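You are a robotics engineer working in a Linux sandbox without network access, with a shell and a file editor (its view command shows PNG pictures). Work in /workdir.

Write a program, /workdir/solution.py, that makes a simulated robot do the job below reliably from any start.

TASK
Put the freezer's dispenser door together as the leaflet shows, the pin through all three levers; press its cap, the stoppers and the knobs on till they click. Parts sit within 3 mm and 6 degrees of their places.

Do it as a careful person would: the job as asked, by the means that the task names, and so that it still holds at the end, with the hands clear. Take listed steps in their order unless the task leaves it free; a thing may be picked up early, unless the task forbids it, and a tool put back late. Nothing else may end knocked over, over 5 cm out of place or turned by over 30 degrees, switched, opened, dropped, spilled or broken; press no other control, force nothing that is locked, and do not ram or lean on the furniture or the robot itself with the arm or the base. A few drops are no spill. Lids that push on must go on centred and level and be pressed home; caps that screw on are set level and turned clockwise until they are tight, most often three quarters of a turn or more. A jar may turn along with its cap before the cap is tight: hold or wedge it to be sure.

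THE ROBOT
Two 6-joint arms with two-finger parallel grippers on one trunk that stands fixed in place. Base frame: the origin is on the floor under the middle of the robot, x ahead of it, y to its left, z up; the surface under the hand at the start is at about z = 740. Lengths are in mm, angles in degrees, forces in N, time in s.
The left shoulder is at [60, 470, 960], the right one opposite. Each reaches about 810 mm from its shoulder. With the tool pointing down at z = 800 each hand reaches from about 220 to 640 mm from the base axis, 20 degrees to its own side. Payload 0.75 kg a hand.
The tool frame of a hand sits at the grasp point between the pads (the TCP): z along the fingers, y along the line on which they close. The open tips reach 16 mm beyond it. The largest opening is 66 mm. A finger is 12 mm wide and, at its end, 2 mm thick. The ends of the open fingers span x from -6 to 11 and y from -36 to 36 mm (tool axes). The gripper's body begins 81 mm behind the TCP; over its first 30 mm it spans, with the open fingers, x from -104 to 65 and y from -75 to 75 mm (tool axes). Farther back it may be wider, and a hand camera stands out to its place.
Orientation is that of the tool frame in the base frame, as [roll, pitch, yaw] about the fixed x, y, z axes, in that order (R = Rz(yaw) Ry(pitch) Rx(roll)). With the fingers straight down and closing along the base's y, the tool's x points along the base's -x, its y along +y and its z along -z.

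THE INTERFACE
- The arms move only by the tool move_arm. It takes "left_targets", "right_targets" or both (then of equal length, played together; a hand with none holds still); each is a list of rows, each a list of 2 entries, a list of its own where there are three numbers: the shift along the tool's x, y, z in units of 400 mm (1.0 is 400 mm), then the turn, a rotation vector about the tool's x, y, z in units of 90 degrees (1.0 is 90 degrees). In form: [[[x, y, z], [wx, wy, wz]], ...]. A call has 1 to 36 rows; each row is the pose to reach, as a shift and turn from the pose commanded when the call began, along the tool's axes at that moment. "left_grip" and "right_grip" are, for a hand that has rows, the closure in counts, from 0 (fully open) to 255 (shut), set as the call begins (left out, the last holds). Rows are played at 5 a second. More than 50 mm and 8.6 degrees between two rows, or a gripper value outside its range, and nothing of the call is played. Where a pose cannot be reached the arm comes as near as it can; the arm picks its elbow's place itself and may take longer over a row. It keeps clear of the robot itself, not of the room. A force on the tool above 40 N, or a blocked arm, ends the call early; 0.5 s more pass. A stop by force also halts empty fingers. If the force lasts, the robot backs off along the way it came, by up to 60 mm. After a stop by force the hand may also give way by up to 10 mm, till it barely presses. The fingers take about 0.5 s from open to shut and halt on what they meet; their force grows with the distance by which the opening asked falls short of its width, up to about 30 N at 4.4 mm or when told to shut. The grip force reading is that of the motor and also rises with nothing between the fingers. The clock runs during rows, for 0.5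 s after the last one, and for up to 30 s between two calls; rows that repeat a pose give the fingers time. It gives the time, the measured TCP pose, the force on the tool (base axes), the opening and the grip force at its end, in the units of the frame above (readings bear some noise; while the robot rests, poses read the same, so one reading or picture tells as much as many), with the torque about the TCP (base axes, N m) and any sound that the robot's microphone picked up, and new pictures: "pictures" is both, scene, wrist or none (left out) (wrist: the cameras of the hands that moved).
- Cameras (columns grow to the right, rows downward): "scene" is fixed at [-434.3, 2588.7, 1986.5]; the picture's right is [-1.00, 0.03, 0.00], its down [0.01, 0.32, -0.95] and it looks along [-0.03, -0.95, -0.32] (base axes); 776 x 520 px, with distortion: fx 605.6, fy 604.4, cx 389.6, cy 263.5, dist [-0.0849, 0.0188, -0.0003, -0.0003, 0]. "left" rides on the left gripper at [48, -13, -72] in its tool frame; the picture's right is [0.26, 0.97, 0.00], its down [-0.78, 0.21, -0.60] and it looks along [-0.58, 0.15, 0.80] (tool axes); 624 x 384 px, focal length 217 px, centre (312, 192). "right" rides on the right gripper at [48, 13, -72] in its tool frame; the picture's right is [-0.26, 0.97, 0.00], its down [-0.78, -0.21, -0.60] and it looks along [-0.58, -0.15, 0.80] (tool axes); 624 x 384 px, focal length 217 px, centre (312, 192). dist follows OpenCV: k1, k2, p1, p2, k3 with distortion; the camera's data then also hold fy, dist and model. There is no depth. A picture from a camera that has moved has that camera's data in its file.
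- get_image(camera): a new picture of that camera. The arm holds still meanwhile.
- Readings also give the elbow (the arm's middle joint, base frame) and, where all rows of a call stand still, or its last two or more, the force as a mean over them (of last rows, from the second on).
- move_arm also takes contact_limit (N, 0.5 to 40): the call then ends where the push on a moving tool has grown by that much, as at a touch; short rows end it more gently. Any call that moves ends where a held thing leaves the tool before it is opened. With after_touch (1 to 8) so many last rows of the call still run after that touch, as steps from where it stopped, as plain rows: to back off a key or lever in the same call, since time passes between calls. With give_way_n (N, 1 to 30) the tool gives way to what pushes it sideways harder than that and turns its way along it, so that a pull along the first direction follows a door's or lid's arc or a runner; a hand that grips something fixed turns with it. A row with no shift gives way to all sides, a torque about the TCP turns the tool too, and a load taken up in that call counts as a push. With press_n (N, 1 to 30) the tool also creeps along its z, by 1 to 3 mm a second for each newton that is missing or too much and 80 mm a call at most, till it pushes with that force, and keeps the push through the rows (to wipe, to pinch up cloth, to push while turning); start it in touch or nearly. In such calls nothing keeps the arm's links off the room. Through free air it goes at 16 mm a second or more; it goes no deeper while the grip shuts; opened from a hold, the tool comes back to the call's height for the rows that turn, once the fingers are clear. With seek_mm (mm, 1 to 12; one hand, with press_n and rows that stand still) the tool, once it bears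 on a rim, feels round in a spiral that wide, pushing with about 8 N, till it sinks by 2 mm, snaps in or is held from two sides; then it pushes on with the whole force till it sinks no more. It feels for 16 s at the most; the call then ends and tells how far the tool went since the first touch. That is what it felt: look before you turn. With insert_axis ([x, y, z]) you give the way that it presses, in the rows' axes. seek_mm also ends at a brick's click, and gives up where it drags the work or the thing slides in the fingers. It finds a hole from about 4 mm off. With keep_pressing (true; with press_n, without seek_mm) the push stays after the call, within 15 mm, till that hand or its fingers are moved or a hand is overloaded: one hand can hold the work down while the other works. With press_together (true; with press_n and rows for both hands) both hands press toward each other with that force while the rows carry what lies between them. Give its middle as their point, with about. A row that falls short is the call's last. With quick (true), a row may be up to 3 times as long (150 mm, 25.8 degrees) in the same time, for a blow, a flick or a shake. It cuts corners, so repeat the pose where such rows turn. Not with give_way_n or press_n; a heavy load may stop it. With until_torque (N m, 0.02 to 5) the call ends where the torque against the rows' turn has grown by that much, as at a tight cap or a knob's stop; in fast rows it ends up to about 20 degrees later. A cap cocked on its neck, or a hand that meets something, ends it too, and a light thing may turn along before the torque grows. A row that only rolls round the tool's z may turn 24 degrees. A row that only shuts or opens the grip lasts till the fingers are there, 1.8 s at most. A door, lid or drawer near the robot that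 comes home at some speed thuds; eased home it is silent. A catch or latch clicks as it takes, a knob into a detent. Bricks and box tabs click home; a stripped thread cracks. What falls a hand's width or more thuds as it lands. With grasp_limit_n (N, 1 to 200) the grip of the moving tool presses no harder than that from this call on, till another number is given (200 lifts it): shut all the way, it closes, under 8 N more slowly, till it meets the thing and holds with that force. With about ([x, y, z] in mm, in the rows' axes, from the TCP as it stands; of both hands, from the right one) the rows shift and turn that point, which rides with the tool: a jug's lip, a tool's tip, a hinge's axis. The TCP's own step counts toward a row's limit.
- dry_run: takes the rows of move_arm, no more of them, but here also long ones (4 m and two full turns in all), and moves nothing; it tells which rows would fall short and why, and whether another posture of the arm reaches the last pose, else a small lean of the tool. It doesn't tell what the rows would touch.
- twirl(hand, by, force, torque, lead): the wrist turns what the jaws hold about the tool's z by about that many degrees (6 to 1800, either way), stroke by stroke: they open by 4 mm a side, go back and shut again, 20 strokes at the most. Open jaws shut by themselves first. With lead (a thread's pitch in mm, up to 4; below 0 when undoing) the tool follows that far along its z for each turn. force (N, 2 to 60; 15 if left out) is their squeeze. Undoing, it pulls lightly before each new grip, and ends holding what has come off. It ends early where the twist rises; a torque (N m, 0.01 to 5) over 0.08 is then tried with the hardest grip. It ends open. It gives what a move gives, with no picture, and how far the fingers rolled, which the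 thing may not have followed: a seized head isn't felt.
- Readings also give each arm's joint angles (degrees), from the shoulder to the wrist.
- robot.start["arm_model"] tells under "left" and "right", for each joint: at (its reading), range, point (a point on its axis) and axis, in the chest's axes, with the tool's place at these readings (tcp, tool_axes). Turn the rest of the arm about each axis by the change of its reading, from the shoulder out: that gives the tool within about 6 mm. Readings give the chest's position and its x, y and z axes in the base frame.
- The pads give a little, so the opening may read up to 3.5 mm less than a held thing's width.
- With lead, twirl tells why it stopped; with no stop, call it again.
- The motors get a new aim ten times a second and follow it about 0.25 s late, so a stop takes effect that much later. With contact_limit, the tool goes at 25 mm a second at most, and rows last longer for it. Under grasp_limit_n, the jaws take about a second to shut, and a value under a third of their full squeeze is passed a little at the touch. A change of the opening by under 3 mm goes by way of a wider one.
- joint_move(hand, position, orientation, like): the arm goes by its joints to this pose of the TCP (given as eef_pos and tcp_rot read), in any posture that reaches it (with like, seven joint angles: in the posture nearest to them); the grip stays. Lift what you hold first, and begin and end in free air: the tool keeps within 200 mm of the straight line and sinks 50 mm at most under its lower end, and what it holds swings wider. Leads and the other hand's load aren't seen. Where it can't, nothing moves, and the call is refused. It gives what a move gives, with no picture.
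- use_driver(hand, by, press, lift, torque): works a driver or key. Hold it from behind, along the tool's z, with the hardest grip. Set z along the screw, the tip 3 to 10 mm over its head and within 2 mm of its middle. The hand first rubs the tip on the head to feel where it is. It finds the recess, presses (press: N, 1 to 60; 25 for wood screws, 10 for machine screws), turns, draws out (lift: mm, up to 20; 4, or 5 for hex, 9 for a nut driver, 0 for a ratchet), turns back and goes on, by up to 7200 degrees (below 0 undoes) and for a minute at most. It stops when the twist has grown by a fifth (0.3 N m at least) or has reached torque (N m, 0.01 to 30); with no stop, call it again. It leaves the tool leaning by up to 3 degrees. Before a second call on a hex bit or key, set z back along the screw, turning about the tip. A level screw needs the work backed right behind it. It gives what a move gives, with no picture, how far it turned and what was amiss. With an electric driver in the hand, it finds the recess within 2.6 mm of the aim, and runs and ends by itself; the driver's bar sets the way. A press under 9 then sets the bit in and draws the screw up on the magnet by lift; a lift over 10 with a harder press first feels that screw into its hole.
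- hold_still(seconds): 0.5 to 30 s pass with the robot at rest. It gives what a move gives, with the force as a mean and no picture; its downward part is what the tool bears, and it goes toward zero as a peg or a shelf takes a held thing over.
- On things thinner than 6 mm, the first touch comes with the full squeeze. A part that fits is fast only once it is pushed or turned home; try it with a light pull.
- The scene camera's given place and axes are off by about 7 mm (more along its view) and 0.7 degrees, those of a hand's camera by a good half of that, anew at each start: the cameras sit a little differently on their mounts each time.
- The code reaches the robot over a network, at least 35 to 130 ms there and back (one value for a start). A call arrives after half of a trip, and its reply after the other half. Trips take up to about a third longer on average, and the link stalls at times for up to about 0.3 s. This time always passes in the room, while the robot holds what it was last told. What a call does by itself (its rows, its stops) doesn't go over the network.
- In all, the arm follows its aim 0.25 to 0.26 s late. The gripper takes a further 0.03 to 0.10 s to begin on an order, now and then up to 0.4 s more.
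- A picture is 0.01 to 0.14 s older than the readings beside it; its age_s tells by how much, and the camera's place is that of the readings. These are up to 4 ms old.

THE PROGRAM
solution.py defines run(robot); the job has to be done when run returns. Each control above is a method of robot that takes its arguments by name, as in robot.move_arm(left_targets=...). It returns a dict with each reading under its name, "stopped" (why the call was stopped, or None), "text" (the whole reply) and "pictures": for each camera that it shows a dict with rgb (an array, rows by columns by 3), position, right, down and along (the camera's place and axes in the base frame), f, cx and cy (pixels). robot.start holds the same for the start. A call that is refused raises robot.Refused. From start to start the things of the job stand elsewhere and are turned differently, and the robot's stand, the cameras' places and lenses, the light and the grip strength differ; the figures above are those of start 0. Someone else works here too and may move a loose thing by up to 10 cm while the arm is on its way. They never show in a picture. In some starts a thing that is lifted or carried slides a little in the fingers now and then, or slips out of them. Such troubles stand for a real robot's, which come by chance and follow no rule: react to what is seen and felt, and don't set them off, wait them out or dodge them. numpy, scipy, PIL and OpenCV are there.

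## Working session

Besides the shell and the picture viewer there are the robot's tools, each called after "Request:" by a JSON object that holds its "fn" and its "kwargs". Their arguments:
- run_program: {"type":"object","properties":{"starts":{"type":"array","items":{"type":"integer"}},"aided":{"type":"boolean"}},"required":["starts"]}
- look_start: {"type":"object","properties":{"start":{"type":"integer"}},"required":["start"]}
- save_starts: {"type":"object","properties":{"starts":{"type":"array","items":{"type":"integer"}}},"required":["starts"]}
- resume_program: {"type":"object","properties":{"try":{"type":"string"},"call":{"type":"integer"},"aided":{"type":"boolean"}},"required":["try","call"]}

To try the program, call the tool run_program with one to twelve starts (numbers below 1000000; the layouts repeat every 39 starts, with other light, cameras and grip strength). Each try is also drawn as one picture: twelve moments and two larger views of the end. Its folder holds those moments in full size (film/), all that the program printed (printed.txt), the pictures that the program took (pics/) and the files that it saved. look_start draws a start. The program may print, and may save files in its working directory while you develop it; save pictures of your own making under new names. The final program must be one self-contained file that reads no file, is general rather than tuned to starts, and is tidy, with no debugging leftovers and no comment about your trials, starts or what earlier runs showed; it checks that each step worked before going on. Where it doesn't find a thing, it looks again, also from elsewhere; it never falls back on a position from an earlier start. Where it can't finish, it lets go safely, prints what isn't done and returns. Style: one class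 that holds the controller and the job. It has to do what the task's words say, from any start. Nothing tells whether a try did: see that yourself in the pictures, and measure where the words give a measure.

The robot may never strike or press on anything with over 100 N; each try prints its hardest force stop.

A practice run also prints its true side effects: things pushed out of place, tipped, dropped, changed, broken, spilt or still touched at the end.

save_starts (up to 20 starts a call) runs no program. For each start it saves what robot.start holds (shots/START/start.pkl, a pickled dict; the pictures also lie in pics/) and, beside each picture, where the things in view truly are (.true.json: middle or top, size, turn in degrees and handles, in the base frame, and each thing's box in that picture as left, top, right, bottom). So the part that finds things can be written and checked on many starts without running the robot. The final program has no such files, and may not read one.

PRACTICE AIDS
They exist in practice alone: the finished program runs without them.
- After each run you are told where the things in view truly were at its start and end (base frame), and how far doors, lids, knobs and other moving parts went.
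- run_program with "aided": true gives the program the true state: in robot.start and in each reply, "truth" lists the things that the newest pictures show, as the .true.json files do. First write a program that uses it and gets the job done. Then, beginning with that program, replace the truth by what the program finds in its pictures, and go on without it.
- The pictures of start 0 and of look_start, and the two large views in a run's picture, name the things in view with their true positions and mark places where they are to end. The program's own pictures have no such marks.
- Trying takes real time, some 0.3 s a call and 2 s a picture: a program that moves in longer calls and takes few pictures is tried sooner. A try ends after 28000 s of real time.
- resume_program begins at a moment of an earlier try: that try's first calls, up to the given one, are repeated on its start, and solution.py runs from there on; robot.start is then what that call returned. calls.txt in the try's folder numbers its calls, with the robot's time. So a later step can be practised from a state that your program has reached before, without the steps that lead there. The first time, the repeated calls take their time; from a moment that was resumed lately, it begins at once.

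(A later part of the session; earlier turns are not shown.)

Request:
{"fn": "run_program", "kwargs": {"starts": [0], "aided": true}}

```text
start 0: the program ran to its end; ended at 600 s after 395 calls; force stops 0; side effects: fd lever on the floor; picture: runs/016_start0/film.png
truly, at the start (base frame, mm): draw valve middle [541.0, 178.0, 784.0], turned 156.0 degrees; draw lever middle [661.0, 234.0, 785.0], turned -46.0 degrees; twist valve middle [565.0, 367.0, 784.0], turned -74.0 degrees; draw lever middle [461.0, 257.0, 785.0], turned -121.0 degrees; draw valve middle [522.0, 282.0, 784.0], turned 99.0 degrees; draw lever middle [313.0, 282.0, 785.0], turned -40.0 degrees; pivot pin middle [345.0, -226.0, 762.0], turned 0.0 degrees; lever knob middle [621.0, -230.0, 761.0], turned 145.0 degrees; lever knob middle [428.0, -201.0, 761.0], turned 148.0 degrees; lever knob middle [587.0, -360.0, 761.0], turned -145.0 degrees; prime stopper middle [594.0, 123.0, 764.0], turned 110.0 degrees; prime stopper middle [606.0, -309.0, 764.0], turned 151.0 degrees; pin cap middle [447.0, 406.0, 752.0], turned -20.0 degrees; dispenser door middle [469.0, 0.0, 809.0], turned -90.0 degrees
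truly, at the end (base frame, mm): draw valve middle [470.0, -54.0, 828.0], turned 124.0 degrees; draw lever middle [453.0, -55.0, 891.0], turned -90.0 degrees; twist valve middle [471.0, 0.0, 828.0], turned -122.0 degrees; draw lever middle [338.0, -295.0, 11.0], turned 43.0 degrees; draw valve middle [470.0, 55.0, 828.0], turned 59.0 degrees; draw lever middle [453.0, 55.0, 891.0], turned -90.0 degrees; pivot pin middle [345.0, -226.0, 762.0], turned 0.0 degrees; lever knob middle [621.0, -230.0, 761.0], turned 145.0 degrees; lever knob middle [428.0, -201.0, 761.0], turned 148.0 degrees; lever knob middle [587.0, -360.0, 761.0], turned -145.0 degrees; prime stopper middle [478.0, -84.0, 840.0], turned 83.0 degrees; pin cap middle [447.0, 406.0, 752.0], turned -20.0 degrees; dispenser door middle [469.0, 0.0, 809.0], turned -90.0 degrees; leaflet middle [790.0, -77.0, 873.0], turned -96.0 degrees
draw valve [ 0.1  0.1  1.  -0.1  0.2  0. ]
twist valve [-0.   0.   0.5  0.1  0.5  0. ]
draw valve [-0.1 -0.   0.7 -0.2 -0.  -0. ]
stopper [-0.2 -0.  -0.1  0.1 -0.3 -0. ]
stopper [-0.  -0.3 -0.3  0.5 -0.  -0. ]
lever [ 1.1  0.2  0.2 -0.2 -0.4 -0.1]
lever None
lever [ 0.7 -0.3  0.4 -0.1  0.  -0.2]
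calls 395 pics 64 cpu 32
```

```bash
cd /workdir; cut -c1-150 runs/016_start0/notes.txt | sed -n '11,48p;100,160p'; grep -n -i -E "click|thud|left the|stopped" runs/016_start0/calls.txt | cut -c1-260 | head -20
```

```text
[53] PLAN draw valve left 0.15 [522. 282.] tilt 10.0 head -24.0
[56] fit white 0.59 109.5 0.45 [-0.7  2.2 -0.4  0.   0.1 -0. ]
[66] fit white 0.61 95.65 0.36 [ 0.2  0.3 -0.7  0.5  0.5 -0.1]
[66] held 22.8 [0.5 0.9 0.1 0.6 0.5 0. ]
[68] door left True [ 0.1  0.2 -0.  -0.2  0.1  0. ] 0.61
[68] fit white 0.62 94.97 0.26 [-0.6  0.   0.2  0.1  0.3 -0. ]
[72] door left True [ 0.   0.3  0.1 -0.1  0.   0. ] 0.68
[72] fit white 0.63 93.94 0.21 [-0.1 -0.   0.3 -0.  -0.1 -0.1]
[77] lined [-12.4  -0.8 -63.6] [ 0.1  0.  -0.1]
[78] push 0 6.32 [9.0, -9.3, -0.9] [-0.6  1.   6.3] []
[79] push 0 4.01 [-1.6, 1.7, -0.2] [0.3 0.1 4. ] []
[80] push 0 3.81 [1.2, -2.9, 6.0] [ 0.7 -0.3  3.8] []
[81] push 4 -0.28 [-4.1, 4.3, -1.0] [ 0.1  0.2 -0.3] []
[82] push 0 46.82 [2.8, -2.3, 1.5] [ 0.1  0.3 46.8] []
[83] push 0 38.71 [1.9, -1.3, 1.9] [ 0.1  0.4 38.7] []
[84] push 0 30.41 [1.6, -0.7, 1.7] [ 0.2  0.3 30.4] []
[85] push 0 23.51 [-0.1, -0.6, 1.5] [ 0.1  0.2 23.5] []
[86] push 0 18.51 [0.2, -1.2, 2.6] [ 0.2  0.2 18.5] []
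[87] push 0 12.11 [0.7, -0.9, 2.0] [ 0.1 -0.4 12.1] []
[88] push 0 5.9 [-1.2, 0.5, 1.6] [ 0.2 -0.2  5.9] []
[89] push 0 2.91 [-7.5, 7.0, -0.9] [ 0.6 -0.5  2.9] []
[90] push 0 1.81 [0.1, 0.2, 2.7] [ 0.4 -0.4  1.8] []
[91] push 4 1.71 [2.1, -3.4, 7.5] [ 0.6 -0.6  1.7] []
[92] push 8 1.7 [-2.5, 2.0, 7.5] [ 0.8 -0.8  1.7] []
[93] push 12 1.61 [0.1, -0.7, 11.8] [ 0.8 -0.8  1.6] []
[94] push 16 1.5 [-2.1, 0.7, 15.1] [ 0.7 -0.8  1.5] []
[98] door left True [ 0.   0.2 -0.2  0.1 -0.   0. ] 0.74
[98] fit white 0.61 67.35 0.14 [ 0.1  0.1  1.  -0.1  0.2  0. ]
[98] RESULT [ 0.1  0.1  1.  -0.1  0.2  0. ]
[98] PLAN twist valve left 0.4 [565. 367.] tilt 20.0 head -16.0
[101] fit blue 0.61 120.81 1.69 [-0.8  2.3 -1.3  0.1  0.2  0. ]
[112] fit blue 0.65 109.85 2.86 [ 0.1 -1.8 -0.2 -0.5  0.9  0.5]
[112] held 22.6 [-0.1 -0.3 -1.  -0.4  0.9  0.7]
[114] door left True [ 0.2  0.2 -0.  -0.  -0.2  0.1] 1.62
[114] fit blue 0.59 110.05 0.62 [-0.8  0.1  0.2  0.2  0.5 -0.1]
[117] door left True [ 0.1  0.3  0.3 -0.1 -0.1  0.1] 1.08
[117] fit blue 0.59 110.0 0.14 [ 0.1 -0.   0.1  0.1 -0.2 -0.1]
[119] lined [-23.6   0.5 -60.4] [ 0.  0. -0.]
[194] fit red 0.63 51.0 0.55 [-0.8  0.1  0.4  0.1  0.6  0.1]
[198] door left True [ 0.2 -0.1  0.1 -0.2 -0.2  0.2] 1.32
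[198] fit red 0.63 51.0 0.14 [-0.3  0.1  0.2  0.1  0.1 -0. ]
[205] lined [-13.3  -0.  -31. ] [-0.2 -0.1  0. ]
[206] push 0 4.87 [-4.0, 2.9, 0.0] [-1.4  0.5  4.9] []
[207] push 0 -0.24 [7.8, -5.8, 0.4] [-0.3  0.  -0.2] []
[208] push 0 16.56 [0.6, -0.5, 2.3] [ 0.  -0.4 16.6] []
[209] push 0 8.47 [-1.7, 1.0, 2.5] [-0.3 -0.5  8.5] []
[210] push 0 2.47 [1.8, -0.7, 4.0] [-0.3 -0.3  2.5] []
[211] push 0 2.57 [-9.4, 6.2, 0.4] [-0.3 -0.3  2.6] []
[212] push 4 2.17 [-3.6, 2.5, 5.1] [-0.2 -0.4  2.2] []
[213] push 8 1.07 [-5.5, 4.6, 9.8] [-0.9 -1.1  1.1] []
[214] push 8 1.17 [5.6, -6.9, 3.4] [-1.  -1.1  1.2] []
[215] push 12 1.07 [3.3, -3.8, 11.5] [-1.  -1.1  1.1] []
[216] push 16 1.07 [0.2, -2.3, 19.0] [-0.9 -1.1  1.1] []
[217] push 20 0.97 [-7.0, 2.6, 19.0] [-0.9 -1.2  1. ] []
[218] push 24 0.87 [1.1, -3.2, 26.8] [-0.9 -1.1  0.9] []
[219] push 28 0.87 [-2.1, 0.0, 27.3] [-0.9 -1.1  0.9] []
[223] door left True [-0.2 -0.2 -0.   0.  -0.3  0.3] 1.63
[223] fit red 0.65 48.0 0.15 [-0.2 -0.  -0.1  0.1 -0.3 -0. ]
[223] RESULT [-0.2 -0.  -0.1  0.1 -0.3 -0. ]
[223] PLAN stopper right 1.91 [ 606. -309.] tilt 10.0 head 16.0
[227] fit red 0.66 65.71 1.15 [ 2.7  3.3 -0.1  0.   0.  -0. ]
[237] fit red 0.64 44.48 0.67 [-1.1 -0.6  0.7 -0.3  0.9 -0.1]
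[237] held 16.3 [-0.4  0.1  0.8 -0.2  0.8  0.1]
[239] door right True [-0.2  0.7  1.1 -0.2 -0.   0. ] 3.8
[239] fit red 0.63 44.49 0.07 [-0.2 -0.1 -0.   0.   0.1 -0. ]
[246] door right True [-0.1  0.5  0.6 -0.1  0.1  0.1] 2.18
[246] fit red 0.69 44.48 0.05 [-0.  -0.   0.   0.1 -0.  -0. ]
[253] lined [ -5.6   1.5 -30.5] [-0.3  0.  -0. ]
[254] push 0 4.07 [9.7, 10.4, 0.9] [-0.3 -0.7  4.1] []
[255] push 0 0.76 [-2.7, -4.3, 1.3] [-0.1 -1.2  0.8] []
[256] push 0 -0.04 [3.1, 2.5, -2.4] [-0.4 -1.3 -0. ] []
[257] push 0 17.88 [7.9, 7.4, -0.6] [-0.  -1.  17.9] []
[258] push 0 13.58 [1.3, 1.5, 1.6] [ 0.3 -0.9 13.6] []
[259] push 4 8.17 [2.4, 1.9, 2.4] [-0.5 -1.4  8.2] []
[260] push 2 5.67 [-5.5, -6.7, 1.2] [ 0.1 -1.2  5.7] []
[261] push 2 4.57 [3.2, 1.4, -1.3] [-0.4 -1.4  4.6] []
[262] push 6 0.37 [7.3, 6.4, 6.7] [ 0.1 -2.   0.4] []
[266] door right True [ 0.3 -0.1  0.2 -0.3  0.  -0.1] 1.6
[266] fit red 0.6 41.84 0.26 [-0.  -0.3 -0.3  0.5 -0.  -0. ]
[266] RESULT [-0.  -0.3 -0.3  0.5 -0.  -0. ]
[266] PLAN lever left 0.09 [302.7 269.7] tilt 10.0 head -30.0
[270] fit steel 0.56 241.04 0.37 [ 1.1  1.1 -0.5  0.   0.   0.4]
[284] fit steel 0.62 189.91 0.11 [ 0.3 -0.2 -0.5 -0.1 -0.1 -0.2]
[284] held 11.0 [ 0.1 -1.5  1.8 -0.5 -0.  -0.3]
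[286] door left True [ 0.4  0.2 -0.2 -0.  -0.   0.1] 0.66
[286] fit steel 0.57 190.0 0.2 [ 0.1  0.2  0.3 -0.3 -0.2  0. ]
[292] door left True [ 0.2  0.1 -0.2 -0.1 -0.   0.1] 0.27
[292] fit steel 0.52 189.88 0.04 [ 0.   0.   0.2 -0.1 -0.   0.1]
[295] lined [ 10.7 -57.8  -1.2] [ 0.1  0.1 -0. ]
[296] push 0 6.44 [-5.6, 6.7, -3.2] [-6.4 -0.5  0.3] []
[297] push 0 3.64 [-4.9, 5.7, -2.3] [-3.6 -0.9  0.6] []
[298] push 0 0.05 [-6.1, 6.1, -2.8] [-0.1  0.3  0.6] []
[299] push 0 41.26 [-6.0, 5.6, -2.3] [-41.3  -0.2   0.4] []
[300] push 0 31.18 [-7.1, 6.5, -1.8] [-31.2  -0.5   0.4] []
[301] push 0 21.49 [-6.9, 7.7, -1.5] [-21.5  -0.3   0.4] []
[302] push 0 11.9 [-6.4, 7.4, -1.4] [-11.9  -0.2   0.3] []
[303] push 0 1.81 [-6.6, 6.7, -2.9] [-1.8 -0.4  0.4] []
[304] push 0 0.61 [-9.1, 8.3, -3.4] [-0.6 -0.5  0.5] []
[305] push 0 0.61 [7.5, -7.4, 0.8] [-0.6 -0.4  0.5] []
```

```bash
cd /workdir && ls && wc -l src/*.py tails/*.py && sed -n 150,260p runs/016_start0/notes.txt
```

```text
__pycache__
allp.pkl
ba0.pkl
ba0.py
build.py
cal.pkl
cal2.pkl
cov.py
crop.py
dev.py
df.py
doorfit.pkl
doorfit.py
dp.pkl
dump.py
ff.py
fingerfit.py
fp.pkl
fr.py
hg.pkl
hg.py
hg2.py
hg3.py
kin0.py
kin1.py
lay.png
lay.py
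lib.py
m.png
m0.png
m1.png
m2.png
mask_left.png
mask_right.png
mont.py
mv.py
p0.txt
p1.txt
partfit.py
pics
plan0.py
plan1.py
plot.py
pt.py
runs
shots
solution.py
src
start0
sv.py
t.py
tab.py
tails
v
vis.py
  152 src/a_geo.py
  114 src/b_shape.py
  193 src/c_parts.py
  143 src/d_see.py
  226 src/e_move.py
   24 src/f_find.py
  116 src/g_plan.py
  119 src/h_skill.py
   99 tails/base.py
   11 tails/survey.py
    5 tails/t1.py
 1202 total
[295] lined [ 10.7 -57.8  -1.2] [ 0.1  0.1 -0. ]
[296] push 0 6.44 [-5.6, 6.7, -3.2] [-6.4 -0.5  0.3] []
[297] push 0 3.64 [-4.9, 5.7, -2.3] [-3.6 -0.9  0.6] []
[298] push 0 0.05 [-6.1, 6.1, -2.8] [-0.1  0.3  0.6] []
[299] push 0 41.26 [-6.0, 5.6, -2.3] [-41.3  -0.2   0.4] []
[300] push 0 31.18 [-7.1, 6.5, -1.8] [-31.2  -0.5   0.4] []
[301] push 0 21.49 [-6.9, 7.7, -1.5] [-21.5  -0.3   0.4] []
[302] push 0 11.9 [-6.4, 7.4, -1.4] [-11.9  -0.2   0.3] []
[303] push 0 1.81 [-6.6, 6.7, -2.9] [-1.8 -0.4  0.4] []
[304] push 0 0.61 [-9.1, 8.3, -3.4] [-0.6 -0.5  0.5] []
[305] push 0 0.61 [7.5, -7.4, 0.8] [-0.6 -0.4  0.5] []
[306] push 4 0.21 [0.6, -3.8, 1.7] [-0.2 -0.2  0.4] []
[310] door left True [-0.4  0.1  0.1  0.1 -0.3  0. ] 1.07
[310] fit steel 0.55 162.03 0.4 [ 1.1  0.2  0.2 -0.2 -0.4 -0.1]
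[310] RESULT [ 1.1  0.2  0.2 -0.2 -0.4 -0.1]
[310] PLAN lever left 0.12 [447.3 265.2] tilt 10.0 head -55.0
[313] fit steel 0.54 203.47 0.88 [-1.3  1.7 -0.8 -0.1 -0.1  0.9]
[325] fit steel 0.58 156.59 0.21 [-0.4  0.6  0.2  0.7  0.9 -0.6]
[325] held 11.1 [-1.   0.9  0.1  0.7  1.  -0.5]
[327] door left True [ 0.5 -0.1 -0.2 -0.1 -0.1 -0.1] 2.1
[327] fit steel 0.56 157.89 14.56 [ 0.  -0.9 -0.3 -0.6 -0.8  5.4]
[332] door left True [ 0.7  0.1 -0.3 -0.1 -0.1  0. ] 2.69
[332] fit steel 0.51 165.03 6.06 [-1.   0.1 -2.3  0.3  0.2  2.3]
[334] lined [ 49.5 -30.3  -9.6] [-0.   0.  -0.1]
[335] push 0 7.62 [-7.3, 8.0, -3.1] [-7.6 -0.1 -0.7] []
[336] push 0 7.42 [-7.6, 9.8, -3.3] [-7.4 -1.6 -1.3] []
[337] push 4 4.92 [3.9, -10.5, -0.6] [-4.9 -0.9 -1.1] []
[338] push 4 2.02 [-8.2, 7.5, -3.5] [-2.  -0.3 -0.2] []
[339] push 4 0.82 [-9.3, 8.0, -3.5] [-0.8 -0.4  0.3] []
[340] push 4 0.52 [-9.3, 7.0, -2.0] [-0.5 -0.5  0.4] []
[341] push 8 -2.78 [-10.2, 3.1, 0.0] [ 2.8 -0.6  1.2] []
[342] push 0 46.83 [-8.6, 10.0, -1.3] [-46.8  -4.8   0. ] []
[343] push 4 46.04 [2.0, -9.1, -2.0] [-46.   -1.3  -3. ] []
[344] push 8 32.57 [-4.7, 0.3, -3.0] [-32.6   5.6  -0.1] []
[345] push 6 26.88 [-12.3, 9.5, -2.7] [-26.9   2.2  -0.5] []
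[346] push 4 24.68 [-12.5, 10.2, -4.3] [-24.7   0.5  -1. ] []
[347] push 4 23.89 [-12.3, 10.2, -3.5] [-23.9   0.   -1.3] []
[348] push 8 21.09 [-14.9, 7.5, -4.4] [-21.1  -1.1  -1.7] []
[349] push 8 19.59 [-13.8, 7.2, -4.6] [-19.6  -2.   -2.6] []
[350] push 8 17.99 [-12.8, 5.9, -4.2] [-18.   -2.7  -3.4] []
[351] push 8 13.2 [2.7, -12.6, -1.7] [-13.2  -0.9   0.3] []
[352] push 6 12.61 [-14.1, 8.6, -4.7] [-12.6  -2.1  -2.3] []
[356] door left True [ 0.9  0.3 -0.2 -0.   0.5  0. ] 6.16
[356] fit steel 0.22 161.0 3.09 [-1.9  1.  -0.1 -1.2 -0.2  0.8]
[356] RESULT None
[356] PLAN lever left 0.76 [649.5 222.9] tilt 20.0 head -12.0
[359] fit steel 0.54 254.35 0.63 [ 2.1  2.  -0.3 -0.   0.   0.5]
[366] fit steel 0.58 201.74 3.65 [ 1.7 -0.3 -0.3 -0.2 -0.5  0.4]
[366] held 11.1 [ 0.2 -0.5 -1.2 -0.2 -0.3  0.4]
[368] door left True [ 0.5 -0.1 -0.2 -0.  -0.  -0. ] 0.86
[368] fit steel 0.51 205.21 10.38 [-0.8  1.  -4.7  0.2  0.3  0.1]
[376] door left True [ 0.5  0.1 -0.2 -0.  -0.1 -0. ] 0.96
[376] fit steel 0.51 207.96 1.05 [ 0.5 -0.5 -1.5 -0.2 -0.2  0.1]
[383] lined [ 29.2 -48.8 -10.9] [ 0.  -0.2  0. ]
[384] push 0 5.0 [-5.8, 10.0, -3.7] [-5.  -0.   2.9] []
[385] push 0 0.51 [-6.4, 10.0, -2.7] [-0.5  0.   3.3] []
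[386] push 0 -0.49 [-3.5, 3.0, -1.0] [0.5 0.5 2.7] []
[387] push 0 39.33 [-6.7, 9.9, -3.6] [-39.3   0.2   2.5] []
[388] push 0 28.76 [-7.5, 10.7, -3.4] [-28.8   0.1   2. ] []
[389] push 0 18.08 [-9.0, 10.4, -3.7] [-18.1   0.4   2.1] []
[390] push 0 7.31 [-8.9, 10.6, -3.9] [-7.3  0.4  2.6] []
[391] push 0 0.14 [-6.4, 8.8, -2.3] [-0.1 -0.2  1.8] []
[395] door left True [ 0.2  1.   0.5 -0.1  0.3  0.1] 4.77
[395] fit steel 0.57 175.35 0.48 [ 0.7 -0.3  0.4 -0.1  0.  -0.2]
[395] RESULT [ 0.7 -0.3  0.4 -0.1  0.  -0.2]
```

```bash
cd /workdir && cat src/a_geo.py src/b_shape.py
```

```text
import itertools
from types import SimpleNamespace as Record

import cv2
import numpy as np
from scipy.spatial.transform import Rotation

# Lengths are in mm, angles in degrees, poses are 4 x 4 matrices.
HANDS = ("left", "right")
SIDE = {"left": 1, "right": -1}
TABLE = 740.0
EYE = X, Y, Z = np.eye(3)


# ---------------------------------------------------------------- poses

def norm(v):
    return np.linalg.norm(v, axis=-1)


def unit(v):
    return np.asarray(v, float) / (norm(v)[..., None] + 1e-12)


def pose(place=(0, 0, 0), turn=(0, 0, 0)):
    """The pose with this place and this rotation vector."""
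    T = np.eye(4)
    T[:3, :3] = cv2.Rodrigues(np.radians(np.asarray(turn, float)))[0]
    T[:3, 3] = place
    return T


def spin(turn):
    return pose(turn=turn)


def step(six):
    return pose(six[:3], six[3:])


def offset(T):
    """The six numbers that step() turns into this pose."""
    return np.r_[T[:3, 3], Rotation.from_matrix(T[:3, :3]).as_rotvec(degrees=True)]


def inv(T):
    back = np.eye(4)
    back[:3, :3] = T[:3, :3].T
    back[:3, 3] = -T[:3, 3] @ T[:3, :3]
    return back


def apply(T, points):
    return np.asarray(points, float) @ T[:3, :3].T + T[:3, 3]


def between(a, b):
    """The angle between two directions."""
    return np.degrees(np.arccos(np.clip(unit(a) @ unit(b), -1, 1)))


def swing(a, b):
    """The smallest rotation that takes direction a to direction b."""
    return spin(unit(np.cross(a, b)) * between(a, b))


def bearing(v):
    return np.degrees(np.arctan2(v[1], v[0]))


def leaning(place, heading, tilt):
    """A tool that points down, leaning toward the heading, with its camera underneath."""
    return pose(place, Z * heading) @ spin(Y * (180 - tilt))


def spread_about(T, deviations):
    """The covariance of a step() of a thing that is so uncertain in the frame T, which is given in its own."""
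    R = T[:3, :3]
    root = np.block([[R, np.radians(np.cross(T[:3, 3], R.T).T)], [np.zeros((3, 3)), R]]) * deviations
    return root @ root.T


def read_pose(reply, hand):
    T = pose(reply[hand + "_eef_pos"])
    T[:3, :3] = Rotation.from_euler("xyz", reply[hand + "_tcp_rot"], degrees=True).as_matrix()
    return T


def camera_pose(picture):
    axes = np.transpose([picture["right"], picture["down"], picture["along"]])
    return pose(picture["position"], Rotation.from_matrix(axes).as_rotvec(degrees=True))


# ---------------------------------------------------------------- the arm

UPPER_ARM, FOREARM, HAND = (59.55, 0, 300.0), 300.0, 199.7
JOINT_RANGE = np.array([(-170, 170), (-95, 68), (17, 165), (-165, 165), (6, 121), (-168, 168)], float)


def shoulder(hand):
    return np.array([60.0, 470.0 * SIDE[hand], 960.0])


def joint_frames(hand, q):
    """The frames of the six joints and, last, of the tool."""
    links = (shoulder(hand), (0, 0, 0), UPPER_ARM, Z * FOREARM, (0, 0, 0), (0, 0, 0))
    frames = [np.eye(4)]
    for link, axis, angle in zip(links, (Z, Y, Y, Z, Y, Z), q):
        frames.append(frames[-1] @ pose(link, axis * angle))
    return frames[1:] + [frames[-1] @ pose(Z * HAND)]


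def forward(hand, q):
    return joint_frames(hand, q)[-1]


def jacobian(hand, q):
    """Shift (mm) and turn (radians) of the tool for a radian of each joint, in base axes."""
    *joints, tool = joint_frames(hand, q)
    axes = np.array([T[:3, k] for T, k in zip(joints, (2, 1, 1, 2, 1, 2))])
    return np.vstack([np.cross(axes, [tool[:3, 3] - T[:3, 3] for T in joints]).T, axes.T])


def inverse(hand, T):
    """Joint angles for a tool pose, or for many; out of reach they are those of the stretched arm."""
    wrist = T[..., :3, 3] - T[..., :3, 2] * HAND - shoulder(hand)
    upper, crank, span = norm(UPPER_ARM), np.arctan2(UPPER_ARM[0], UPPER_ARM[2]), norm(wrist)
    bend, lift = np.arccos(np.clip([(span**2 - upper**2 - FOREARM**2) / (2 * upper * FOREARM),
                                    (span**2 + upper**2 - FOREARM**2) / (2 * upper * span)], -1, 1))
    waist, slope = np.arctan2(wrist[..., 1], wrist[..., 0]), np.arccos(wrist[..., 2] / span) - lift
    forearm = Rotation.from_euler("ZY", np.stack([waist, slope + bend], -1).reshape(-1, 2))
    M = forearm.inv().as_matrix().reshape(*span.shape, 3, 3) @ T[..., :3, :3]
    return np.degrees(np.stack([waist, slope - crank, bend + crank, np.arctan2(M[..., 1, 2], M[..., 0, 2]),
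                                np.arccos(M[..., 2, 2].clip(-1, 1)), np.arctan2(M[..., 2, 1], -M[..., 2, 0])], -1))


def joint_margin(q):
    return np.minimum(q - JOINT_RANGE[:, 0], JOINT_RANGE[:, 1] - q).min(-1)


def raised(q, angle):
    """The posture with the shoulder lifted by the angle and the hand pitched back by as much."""
    lifted = q + np.array([0, -1, 0, 0, np.cos(np.radians(q[3])), 0]) * angle
    return lifted.clip(np.minimum(JOINT_RANGE[:, 0], q), np.maximum(JOINT_RANGE[:, 1], q))


def joint_line(hand, a, b, pace):
    """Postures from a (left out) to b, with the tool's steps about pace mm long at the most."""
    turn = np.abs(b - a)
    length = norm(forward(hand, b)[:3, 3] - forward(hand, a)[:3, 3]) + 1.5 * turn[3:].sum()
    count = int(np.ceil(max(length / pace, turn.max() * 5 / pace)))
    return [a + (b - a) * (k + 1) / count for k in range(count)]


# ---------------------------------------------------------------- shapes

MANTLE, RIM = -2, 2


def new_shape():
    """A shape is a set of edge samples, for finding it in pictures, and of solids (boxes and rods)."""
    return Record(edges=np.zeros((0, 14)), boxes=[], rods=[])


def add_edge(shape, points, tangent, normal, arc=0.7, fillet=0, crease=False, dark=False, weight=1):
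    """An edge shows where the sight line grazes it within arc (a cosine) of its normal; a crease shows from in
    front too. A dark edge is darker inside than outside. An arc of MANTLE marks points on a turned body's axis,
    one of RIM a hole's rim."""
    columns = [np.broadcast_to(v, (len(points), 3)) for v in (points, tangent, normal)]
    columns += [np.broadcast_to(v, len(points)) for v in (arc, fillet, crease, dark, weight)]
    shape.edges = np.vstack([shape.edges, np.column_stack(columns)])


def spaced(a, b, gap):
    count = max(2, int(norm(np.subtract(b, a)) / gap))
    return a + np.outer((np.arange(count) + 0.5) / count, np.subtract(b, a))


def add_line(shape, a, b, normal, gap=3, **kind):
    add_edge(shape, spaced(a, b, gap), unit(np.subtract(b, a)), unit(normal), **kind)


def add_ring(shape, centre, axis, radius, slope, span=(0, 360), **kind):
    """A round edge; slope is its normal as (outward, along the axis)."""
    count = int(np.clip(3 * radius, 12, 36) * (span[1] - span[0]) / 360)
    angles = np.radians(span[0] + (span[1] - span[0]) * (np.arange(count) + 0.5) / count)
    out = np.outer(np.cos(angles), EYE[axis - 2]) + np.outer(np.sin(angles), EYE[axis - 1])
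    add_edge(shape, centre + out * radius, np.cross(EYE[axis], out), unit(out * slope[0] + EYE[axis] * slope[1]), **kind)


def add_lathe(shape, profile, centre=(0, 0, 0), axis=2, gap=1.5):
    """A turned body; the profile lists (radius, height) from the bottom's rim to the top's."""
    corners = np.array([(0, profile[0][1]), *profile, (0, profile[-1][1])], float)
    ways = unit(np.diff(corners, axis=0))
    normals, along = ways[:, ::-1] * (1, -1), EYE[axis]
    for k in range(1, len(corners) - 1):
        (r0, h0), (r1, h1) = corners[k], corners[k + 1]
        if h1 - h0 > 2.5:
            r, h = spaced(corners[k], corners[k + 1], gap).T
            for sign in (1, -1):
                add_edge(shape, centre + np.outer(h, along), sign * along, along * (r0 - r1) / (h1 - h0), MANTLE, r)
        if h1 > h0:
            shape.rods.append((np.array(centre, float), axis, min(r0, r1), h0 - 0.36, h1 + 0.36))
        if normals[k - 1] @ ways[k] < -0.02:
            slope = unit(normals[k - 1] + normals[k])
            arc = slope @ normals[k]
            add_ring(shape, centre + along * h0, axis, r0, slope, arc=arc, crease=arc < 0.8, weight=min(1, r0 / 7))


def add_box(shape, a, b, without=(), fillet=0, gap=3, **kind):
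    """A box between two corners; without names the faces, as (axis, sign), whose edges are left out."""
    low, high = np.minimum(a, b).astype(float), np.maximum(a, b).astype(float)
    shape.boxes.append((low, high, fillet))
    for k, u, v in itertools.product(range(3), (-1, 1), (-1, 1)):
        i, j = (k + 1) % 3, (k + 2) % 3
        if (i, u) not in without and (j, v) not in without:
            normal = EYE[i] * u + EYE[j] * v
            start = np.where(normal > 0, high - fillet, low + fillet)
            add_line(shape, start, np.where(EYE[k] > 0, high - fillet, start), normal, gap, fillet=fillet, **kind)


def outline(shape, eye):
    """Where the edges are as seen from the eye, their outward normals, which of them show and which are dark."""
    points, tangent, normal = shape.edges[:, :3], shape.edges[:, 3:6], shape.edges[:, 6:9]
    arc, radius, crease, dark = shape.edges[:, 9:13].T
    sight = eye - points
    across = sight - tangent * (sight * tangent).sum(1)[:, None]
    distance, across = norm(across) + 1e-9, unit(across)
    mantle, plain = arc == MANTLE, np.abs(arc) <= 1
    out = np.cross(tangent, across)
    out[plain] *= np.sign((out * normal).sum(1))[plain, None]
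    back = np.clip((radius - mantle * (normal * sight).sum(1)) / distance, -1, 1)[:, None]
    out = out * np.sqrt(1 - back**2) + across * back
    grazed = mantle | ((out * normal).sum(1) > arc)
    faced = (crease > 0) & ~grazed & ((across * normal).sum(1) > 0)
    out[faced & plain] = normal[faced & plain]
    return points + out * radius[:, None], out, grazed | faced, dark * (grazed | ~plain)


def hides(shape, eye, points, shrink):
    """Which of the points lie behind the shape's solids."""
    rays = points - eye
    rays[np.abs(rays) < 1e-6] = 1e-6
    hidden = np.zeros(len(points), bool)
    for low, high, fillet in shape.boxes:
        inset = shrink + 0.35 * fillet
        a, b = (low + inset - eye) / rays, (high - inset - eye) / rays
        hidden |= np.minimum(a, b).max(1).clip(0) < np.maximum(a, b).min(1).clip(max=1)
    for centre, axis, radius, h0, h1 in shape.rods:
        origin, flat = eye - centre, 1 - EYE[axis]
        square, dot = rays**2 @ flat, rays @ (origin * flat)
        root = np.sqrt(np.maximum(dot**2 - square * (origin**2 @ flat - (radius - shrink)**2), 0))
        a, b = (h0 + shrink - origin[axis]) / rays[:, axis], (h1 - shrink - origin[axis]) / rays[:, axis]
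        hidden |= (np.maximum((-dot - root) / square, np.minimum(a, b)).clip(0)
                   < np.minimum((-dot + root) / square, np.maximum(a, b)).clip(max=1))
    return hidden


def clearance(shape, points):
    """The distance of each point from the shape's solids; below 0 inside."""
    gaps = [np.abs(points - (low + high) / 2) - (high - low) / 2 for low, high, _ in shape.boxes]
    for centre, axis, radius, h0, h1 in shape.rods:
        local = points - centre
        gaps.append(np.column_stack([norm(local * (1 - EYE[axis])) - radius,
                                     np.abs(local[:, axis] - (h0 + h1) / 2) - (h1 - h0) / 2]))
    return np.min([norm(gap.clip(0)) + gap.max(1).clip(max=0) for gap in gaps], axis=0)
```

```bash
cd /workdir && cat src/c_parts.py
```

```text
# ---------------------------------------------------------------- the things

DOOR_TOP = 846.0
BORES = (55, 0, -55)
HINGE = np.array([-34.0, 0, 12])
EARS = ((-78.3, -66.5), (-43.5, -11.5), (11.5, 43.5), (66.5, 78.3))
PAD = np.array([3.4, 0, 8])
WIDE = 66.0
NUMBERS = itertools.count()


def door_shape():
    """The door in its jig; the origin is the middle bore's mouth and the ears are toward -x."""
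    door = new_shape()
    add_box(door, (-46, -100, -68), (26, 100, -1.2), [(0, 1), (2, 1)], 1.5, dark=True)
    add_box(door, (25, -121.6, -98.2), (35.1, 121.6, 0), fillet=3, dark=True)
    add_box(door, (-64.3, -149.6, -106), (59.3, 149.6, -100.7), gap=4, weight=0.5)
    door.rods += [(np.array([0, y, -50.0]), 0, 42, 35, 44) for y in (-55, 55)]
    for x, y, radius in [(0, y, 13.35) for y in BORES] + [(7.9, y, 5.35) for y in (84, -84)]:
        add_ring(door, (x, y, -1), 2, radius, (-1, 1), arc=RIM, crease=True, dark=True, weight=2)
        add_ring(door, (x, y, 0), 2, radius + 1, (-0.38, 0.92), arc=0.92, dark=-1, weight=2)
    for low, high in EARS:
        door.rods.append((HINGE, 1, 11, low, high))
        door.boxes.append((HINGE + (-11.5, low, -18), HINGE + (11.5, high, 0), 1))
        for y, side in ((low, -1), (high, 1)):
            add_edge(door, spaced(HINGE + Y * (low + 1), HINGE + Y * (high - 1), 2.3), Y * side, 0, MANTLE, 11.5)
            add_ring(door, HINGE + Y * (y - side), 1, 10.5, (1, side), (-90, 90), fillet=1, crease=True)
            add_ring(door, HINGE + Y * y, 1, 5.7, (-1, side), crease=True, weight=0.5)
            for x in (-1, 1):
                top = HINGE + (10.5 * x, y - side, 0)
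                add_line(door, top - Z * 11, top, (x, side, 0), 2.5, fillet=1, crease=True)
    for side in (-1, 1):
        add_line(door, (-44, 98.5 * side, -1.5), (25, 98.5 * side, -1.5), (0, side, 1), fillet=1.5, dark=True)
        add_box(door, (-54.8, 101 * side, -100.7), (21.6, 109.8 * side, -47.5), [(2, -1)], crease=True)
        add_box(door, (-54.8, 78 * side, -100.7), (-47.1, 101 * side, -47.5), [(2, -1), (1, side)], crease=True)
    return door


def turned_shape(*profile, gap=1.5):
    shape = new_shape()
    add_lathe(shape, profile, gap=gap)
    return shape


def lever_shape():
    """The origin lies under the hub's axis and the fork points along x."""
    lever = new_shape()
    add_lathe(lever, [(6, 24), (6, 75), (4, 75), (4, 89), (3, 90)], centre=(8, 0, 0))
    add_box(lever, (0, -11, 0), (18, 11, 24), [(0, -1)], 0.5, 2.4, crease=True)
    add_box(lever, (18, -11, 0), (29, 11, 8), [(0, -1), (0, 1)], 0.3, 2, crease=True)
    add_line(lever, (29, -5.6, 8), (29, 5.6, 8), (1, 0, 1), 2, crease=True)
    lever.rods.append((Z * 12, 1, 12, -11, 11))
    for side in (-1, 1):
        add_edge(lever, spaced((0, -11, 12), (0, 11, 12), 2), Y * side, 0, MANTLE, 12)
        add_ring(lever, (0, 10.5 * side, 12), 1, 11.5, (1, side), (180, 360), fillet=0.5, crease=True)
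        add_ring(lever, (0, 11 * side, 12), 1, 6, (-1, side), crease=True)
        add_box(lever, (29, 5.6 * side, 0), (40, 11 * side, 8), [(0, -1), (0, 1)], 0.3, 1.5, crease=True)
        for z, up in ((8, 1), (0, -1)):
            add_line(lever, (40, 5.6 * side, z), (44, 7.5 * side, z), (0.4, -side, up), 1.4, crease=True)
            add_line(lever, (40, 11 * side, z), (44, 9 * side, z), (0.4, side, up), 1.4, crease=True)
    return lever


def block_shape(*corners):
    shape = new_shape()
    for low, high in zip(corners[::2], corners[1::2]):
        add_box(shape, low, high)
    return shape


def finger_shape(opening):
    """The edges of both fingers' blades, in the tool's frame."""
    shape = new_shape()
    for side in (-1, 1):
        far, near, heel, far_root, near_root, heel_root = (np.array([
            (-1.5, 0, 16), (8.3, 0, 16), (8.3, 1.7, 16), (-20.8, 5.3, -38), (17.5, 2.4, -28.2), (15.5, 17.3, -19.4)])
            + Y * opening / 2) * (1, side, 1)
        inner, back, front, outer = -Y * side, unit((-1, 0, 0.3)), unit((1, 0, 0.21)), unit((0, side, 0.44))
        for a, b, one, other in ((far, far_root, inner, back), (near, near_root, inner, front), (far, near, inner, Z),
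                                 (heel, heel_root, front, outer), (near, heel, front, Z)):
            add_line(shape, a, b, one + other, 1.4, arc=unit(one + other) @ one, dark=True)
    return shape


def finger_hulls(opening):
    """Corner points whose convex hulls enclose the fingers."""
    blade = [(-1.8, 0, 16), (-1.8, 2, 16), (8.4, 0, 16), (8.4, 2, 16),
             (-22, 5.5, -43), (-22, 28.5, -43), (20.6, 3, -43), (20.6, 28.5, -43)]
    root = [(x, y, z) for y in (3, 29) for x, z in ((-22, -43), (-30, -56), (-30, -68), (18, -64), (26, -61),
                                                    (29.3, -53), (26, -45), (18, -42))]
    return [(np.array(hull) + Y * opening / 2) * (1, side, 1) for side in (-1, 1) for hull in (blade, root)]


def hand_cloud(mount, opening):
    """Points all over the gripper, its camera and the wrist."""
    body = block_shape((-24, -75, -108), (21, 75, -79), (21, -20, -112), (32, 20, -78),
                       (-106, -23, -140), (-25, 23, -94), (-33, -36, -225), (33, 36, -108))
    points = [cloud(body, 13), apply(mount, cloud(block_shape((-9, -10.5, -16), (9, 10.5, 1))))]
    tip = np.array([(-3, 0, 16), (-3, 2, 16), (8.4, 2, 16), (8.4, 0, 16)])
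    knuckle = np.array([(-33, 7, -53), (-33, 29, -53), (23, 29, -53), (23, 3, -53)])
    finger = [tip + share * (knuckle - tip) for share in np.linspace(0, 1, 10)]
    finger += [[(28, y, -47), (18, y, -68), (-26, y, -68)] for y in (3, 16, 29)]
    return np.vstack(points + [(np.vstack(finger) + Y * opening / 2) * (1, side, 1) for side in (-1, 1)])


def cloud(shape, gap=10):
    """Points all over the shape's solids."""
    points = []
    for low, high, _ in shape.boxes:
        grid = np.array(list(itertools.product(*(np.linspace(a, b, int((b - a) / gap) + 2) for a, b in zip(low, high)))))
        points += list(grid[((grid == low) | (grid == high)).any(1)])
    for centre, axis, radius, h0, h1 in shape.rods:
        points += [centre + EYE[axis] * h + radius * (EYE[axis - 2] * np.cos(a) + EYE[axis - 1] * np.sin(a))
                   for h in np.linspace(h0, h1, int((h1 - h0) / gap) + 2) for a in np.arange(8) * np.pi / 4]
    return np.array(points)


def new_thing(shape, T, kind=None, colour=None):
    """Something on the table; seat is its place on the door once it is there."""
    points = cloud(shape, 50)
    return Record(number=next(NUMBERS), shape=shape, pose=T, kind=kind, colour=colour, seat=None,
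                  middle=(points.min(0) + points.max(0)) / 2, half=np.ptp(points, axis=0) / 2)


def room(points, allowance, things):
    """The least distance, with each point's allowance, of the points from the table and the things; 25 at most."""
    allowance = np.broadcast_to(allowance, len(points))
    least = min(25, (points[:, 2] + allowance).min() - TABLE)
    low, high = points.min(0), points.max(0)
    for thing in things:
        middle = apply(thing.pose, thing.middle)
        if norm(middle - middle.clip(low, high)) - norm(thing.half) + allowance.min() < least:
            local = apply(inv(thing.pose), points)
            near = (np.abs(local - thing.middle) - thing.half).max(1) + allowance < least
            if near.any():
                least = min(least, (clearance(thing.shape, local[near]) + allowance[near]).min())
    return least


def new_kind(shape, width, grips, travel, force, way=-Z, axis=0, tilts=range(0, 71, 10), leans=(0,)):
    """A kind of part. It is gripped where it is width thick, on an upright line at x = axis; a grip is a height and how
    near to the fingertips it lies. It goes home with this force, by travel along way after it first meets its place."""
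    headings = np.array([spin(Z * angle) for angle in range(0, 360, 8)])
    grasps, holds, costs = [], [], []
    for (height, depth), tilt, lean, heading in itertools.product(grips, tilts, leans, headings if axis else [np.eye(4)]):
        centre, tool = pose((axis, 0, height)) @ heading, spin(Y * (180 - tilt)) @ pose((-PAD[0], 0, depth - 16))
        grasps.append(centre @ spin(X * lean) @ tool)
        holds.append(centre @ tool)
        costs.append(((tilt - tilts[1]) / 22)**2 + abs(lean) / 2.5 + 4 * (depth < 6))
    return Record(shape=shape, cloud=cloud(shape), width=width, travel=travel, force=force, way=way, costs=np.array(costs),
                  grasps=np.array(grasps), holds=np.array(holds), turns=headings[:1] if axis else headings,
                  nose=way * (cloud(shape) @ way).max())


def open_width(kind, T):
    """How wide to open round a standing part with the tool at T."""
    return kind.width + 12 + 10 * abs(T[2, 1])


def tightness(gap):
    return (max(0, 12 - gap) / 3)**2 if gap > 1 else np.inf


LEANS = (0, -15, 15, -28, 28)
DOOR = door_shape()
LEAFLET = block_shape((0, -210, 0), (30, 210, 297))
BINDER = block_shape((0, -39, 0), (285, 39, 318))
HOLDER = block_shape((-18, -52, 0), (18, 52, 26))
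CRADLE = block_shape((-18, -72, 0), (18, 72, 7), (-15, -56, 0), (15, -44, 28), (-15, 44, 0), (15, 56, 28))
VALVE = new_kind(turned_shape((11.5, 0), (13, 1.5), (13, 61), (5, 61), (5, 74), (12, 74), (12, 87.3), (11.3, 88), gap=2.5),
                 24, [(82, 8)], 62, 16)
STOPPER = new_kind(turned_shape((3.7, 0), (5, 1.3), (5, 30), (9, 30), (9, 46.8), (7.8, 48)),
                   18, [(42, 8), (44.5, 4)], 30, 30, leans=LEANS)
LEVER = new_kind(lever_shape(), 12, [(44, 8), (64, 8)], 56, 8, way=X, axis=8)
PIN = new_kind(turned_shape((1.5, 0), (4, 6), (4, 172), (10, 172), (10, 195), (9, 196), gap=3),
               8, [(125, 8)], 110, 22, tilts=(80, 70, 60, 50))
CAP = new_kind(turned_shape((9.3, 0), (10, 0.7), (10, 23.2), (9.2, 24)), 20, [(15, 8), (20, 4)], 15, 30, leans=LEANS)
KNOB = new_kind(turned_shape((10.5, 0), (11.3, 1), (11.3, 15), (12.5, 30), (11.5, 38.6), (6.6, 42)),
                25, [(30, 8), (33, 4)], 15, 30, leans=LEANS)


def leaflet_steps():
    """The leaflet's steps: name, kind, colour and place on the door of each part."""
    steps = [("twist valve" if y == 0 else "draw valve", VALVE, "blue" if y == 0 else "white", pose((0, y, -62)))
             for y in BORES]
    steps += [("stopper", STOPPER, "red", pose((8, y, -30))) for y in (84, -84)]
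    steps += [("lever", LEVER, "steel", pose((HINGE[0], y, 0))) for y in BORES]
    steps += [("pin", PIN, "steel", pose(HINGE + Y * 93.5, X * 90)), ("cap", CAP, "green", pose(HINGE + Y * 78.5, X * -90))]
    steps += [(colour + " knob", KNOB, colour, pose((HINGE[0] + 8, y, 75)))
              for colour, y in zip(("cream", "pink", "brown"), BORES)]
    return [Record(name=name, kind=kind, colour=colour, seat=seat, done=False) for name, kind, colour, seat in steps]
```

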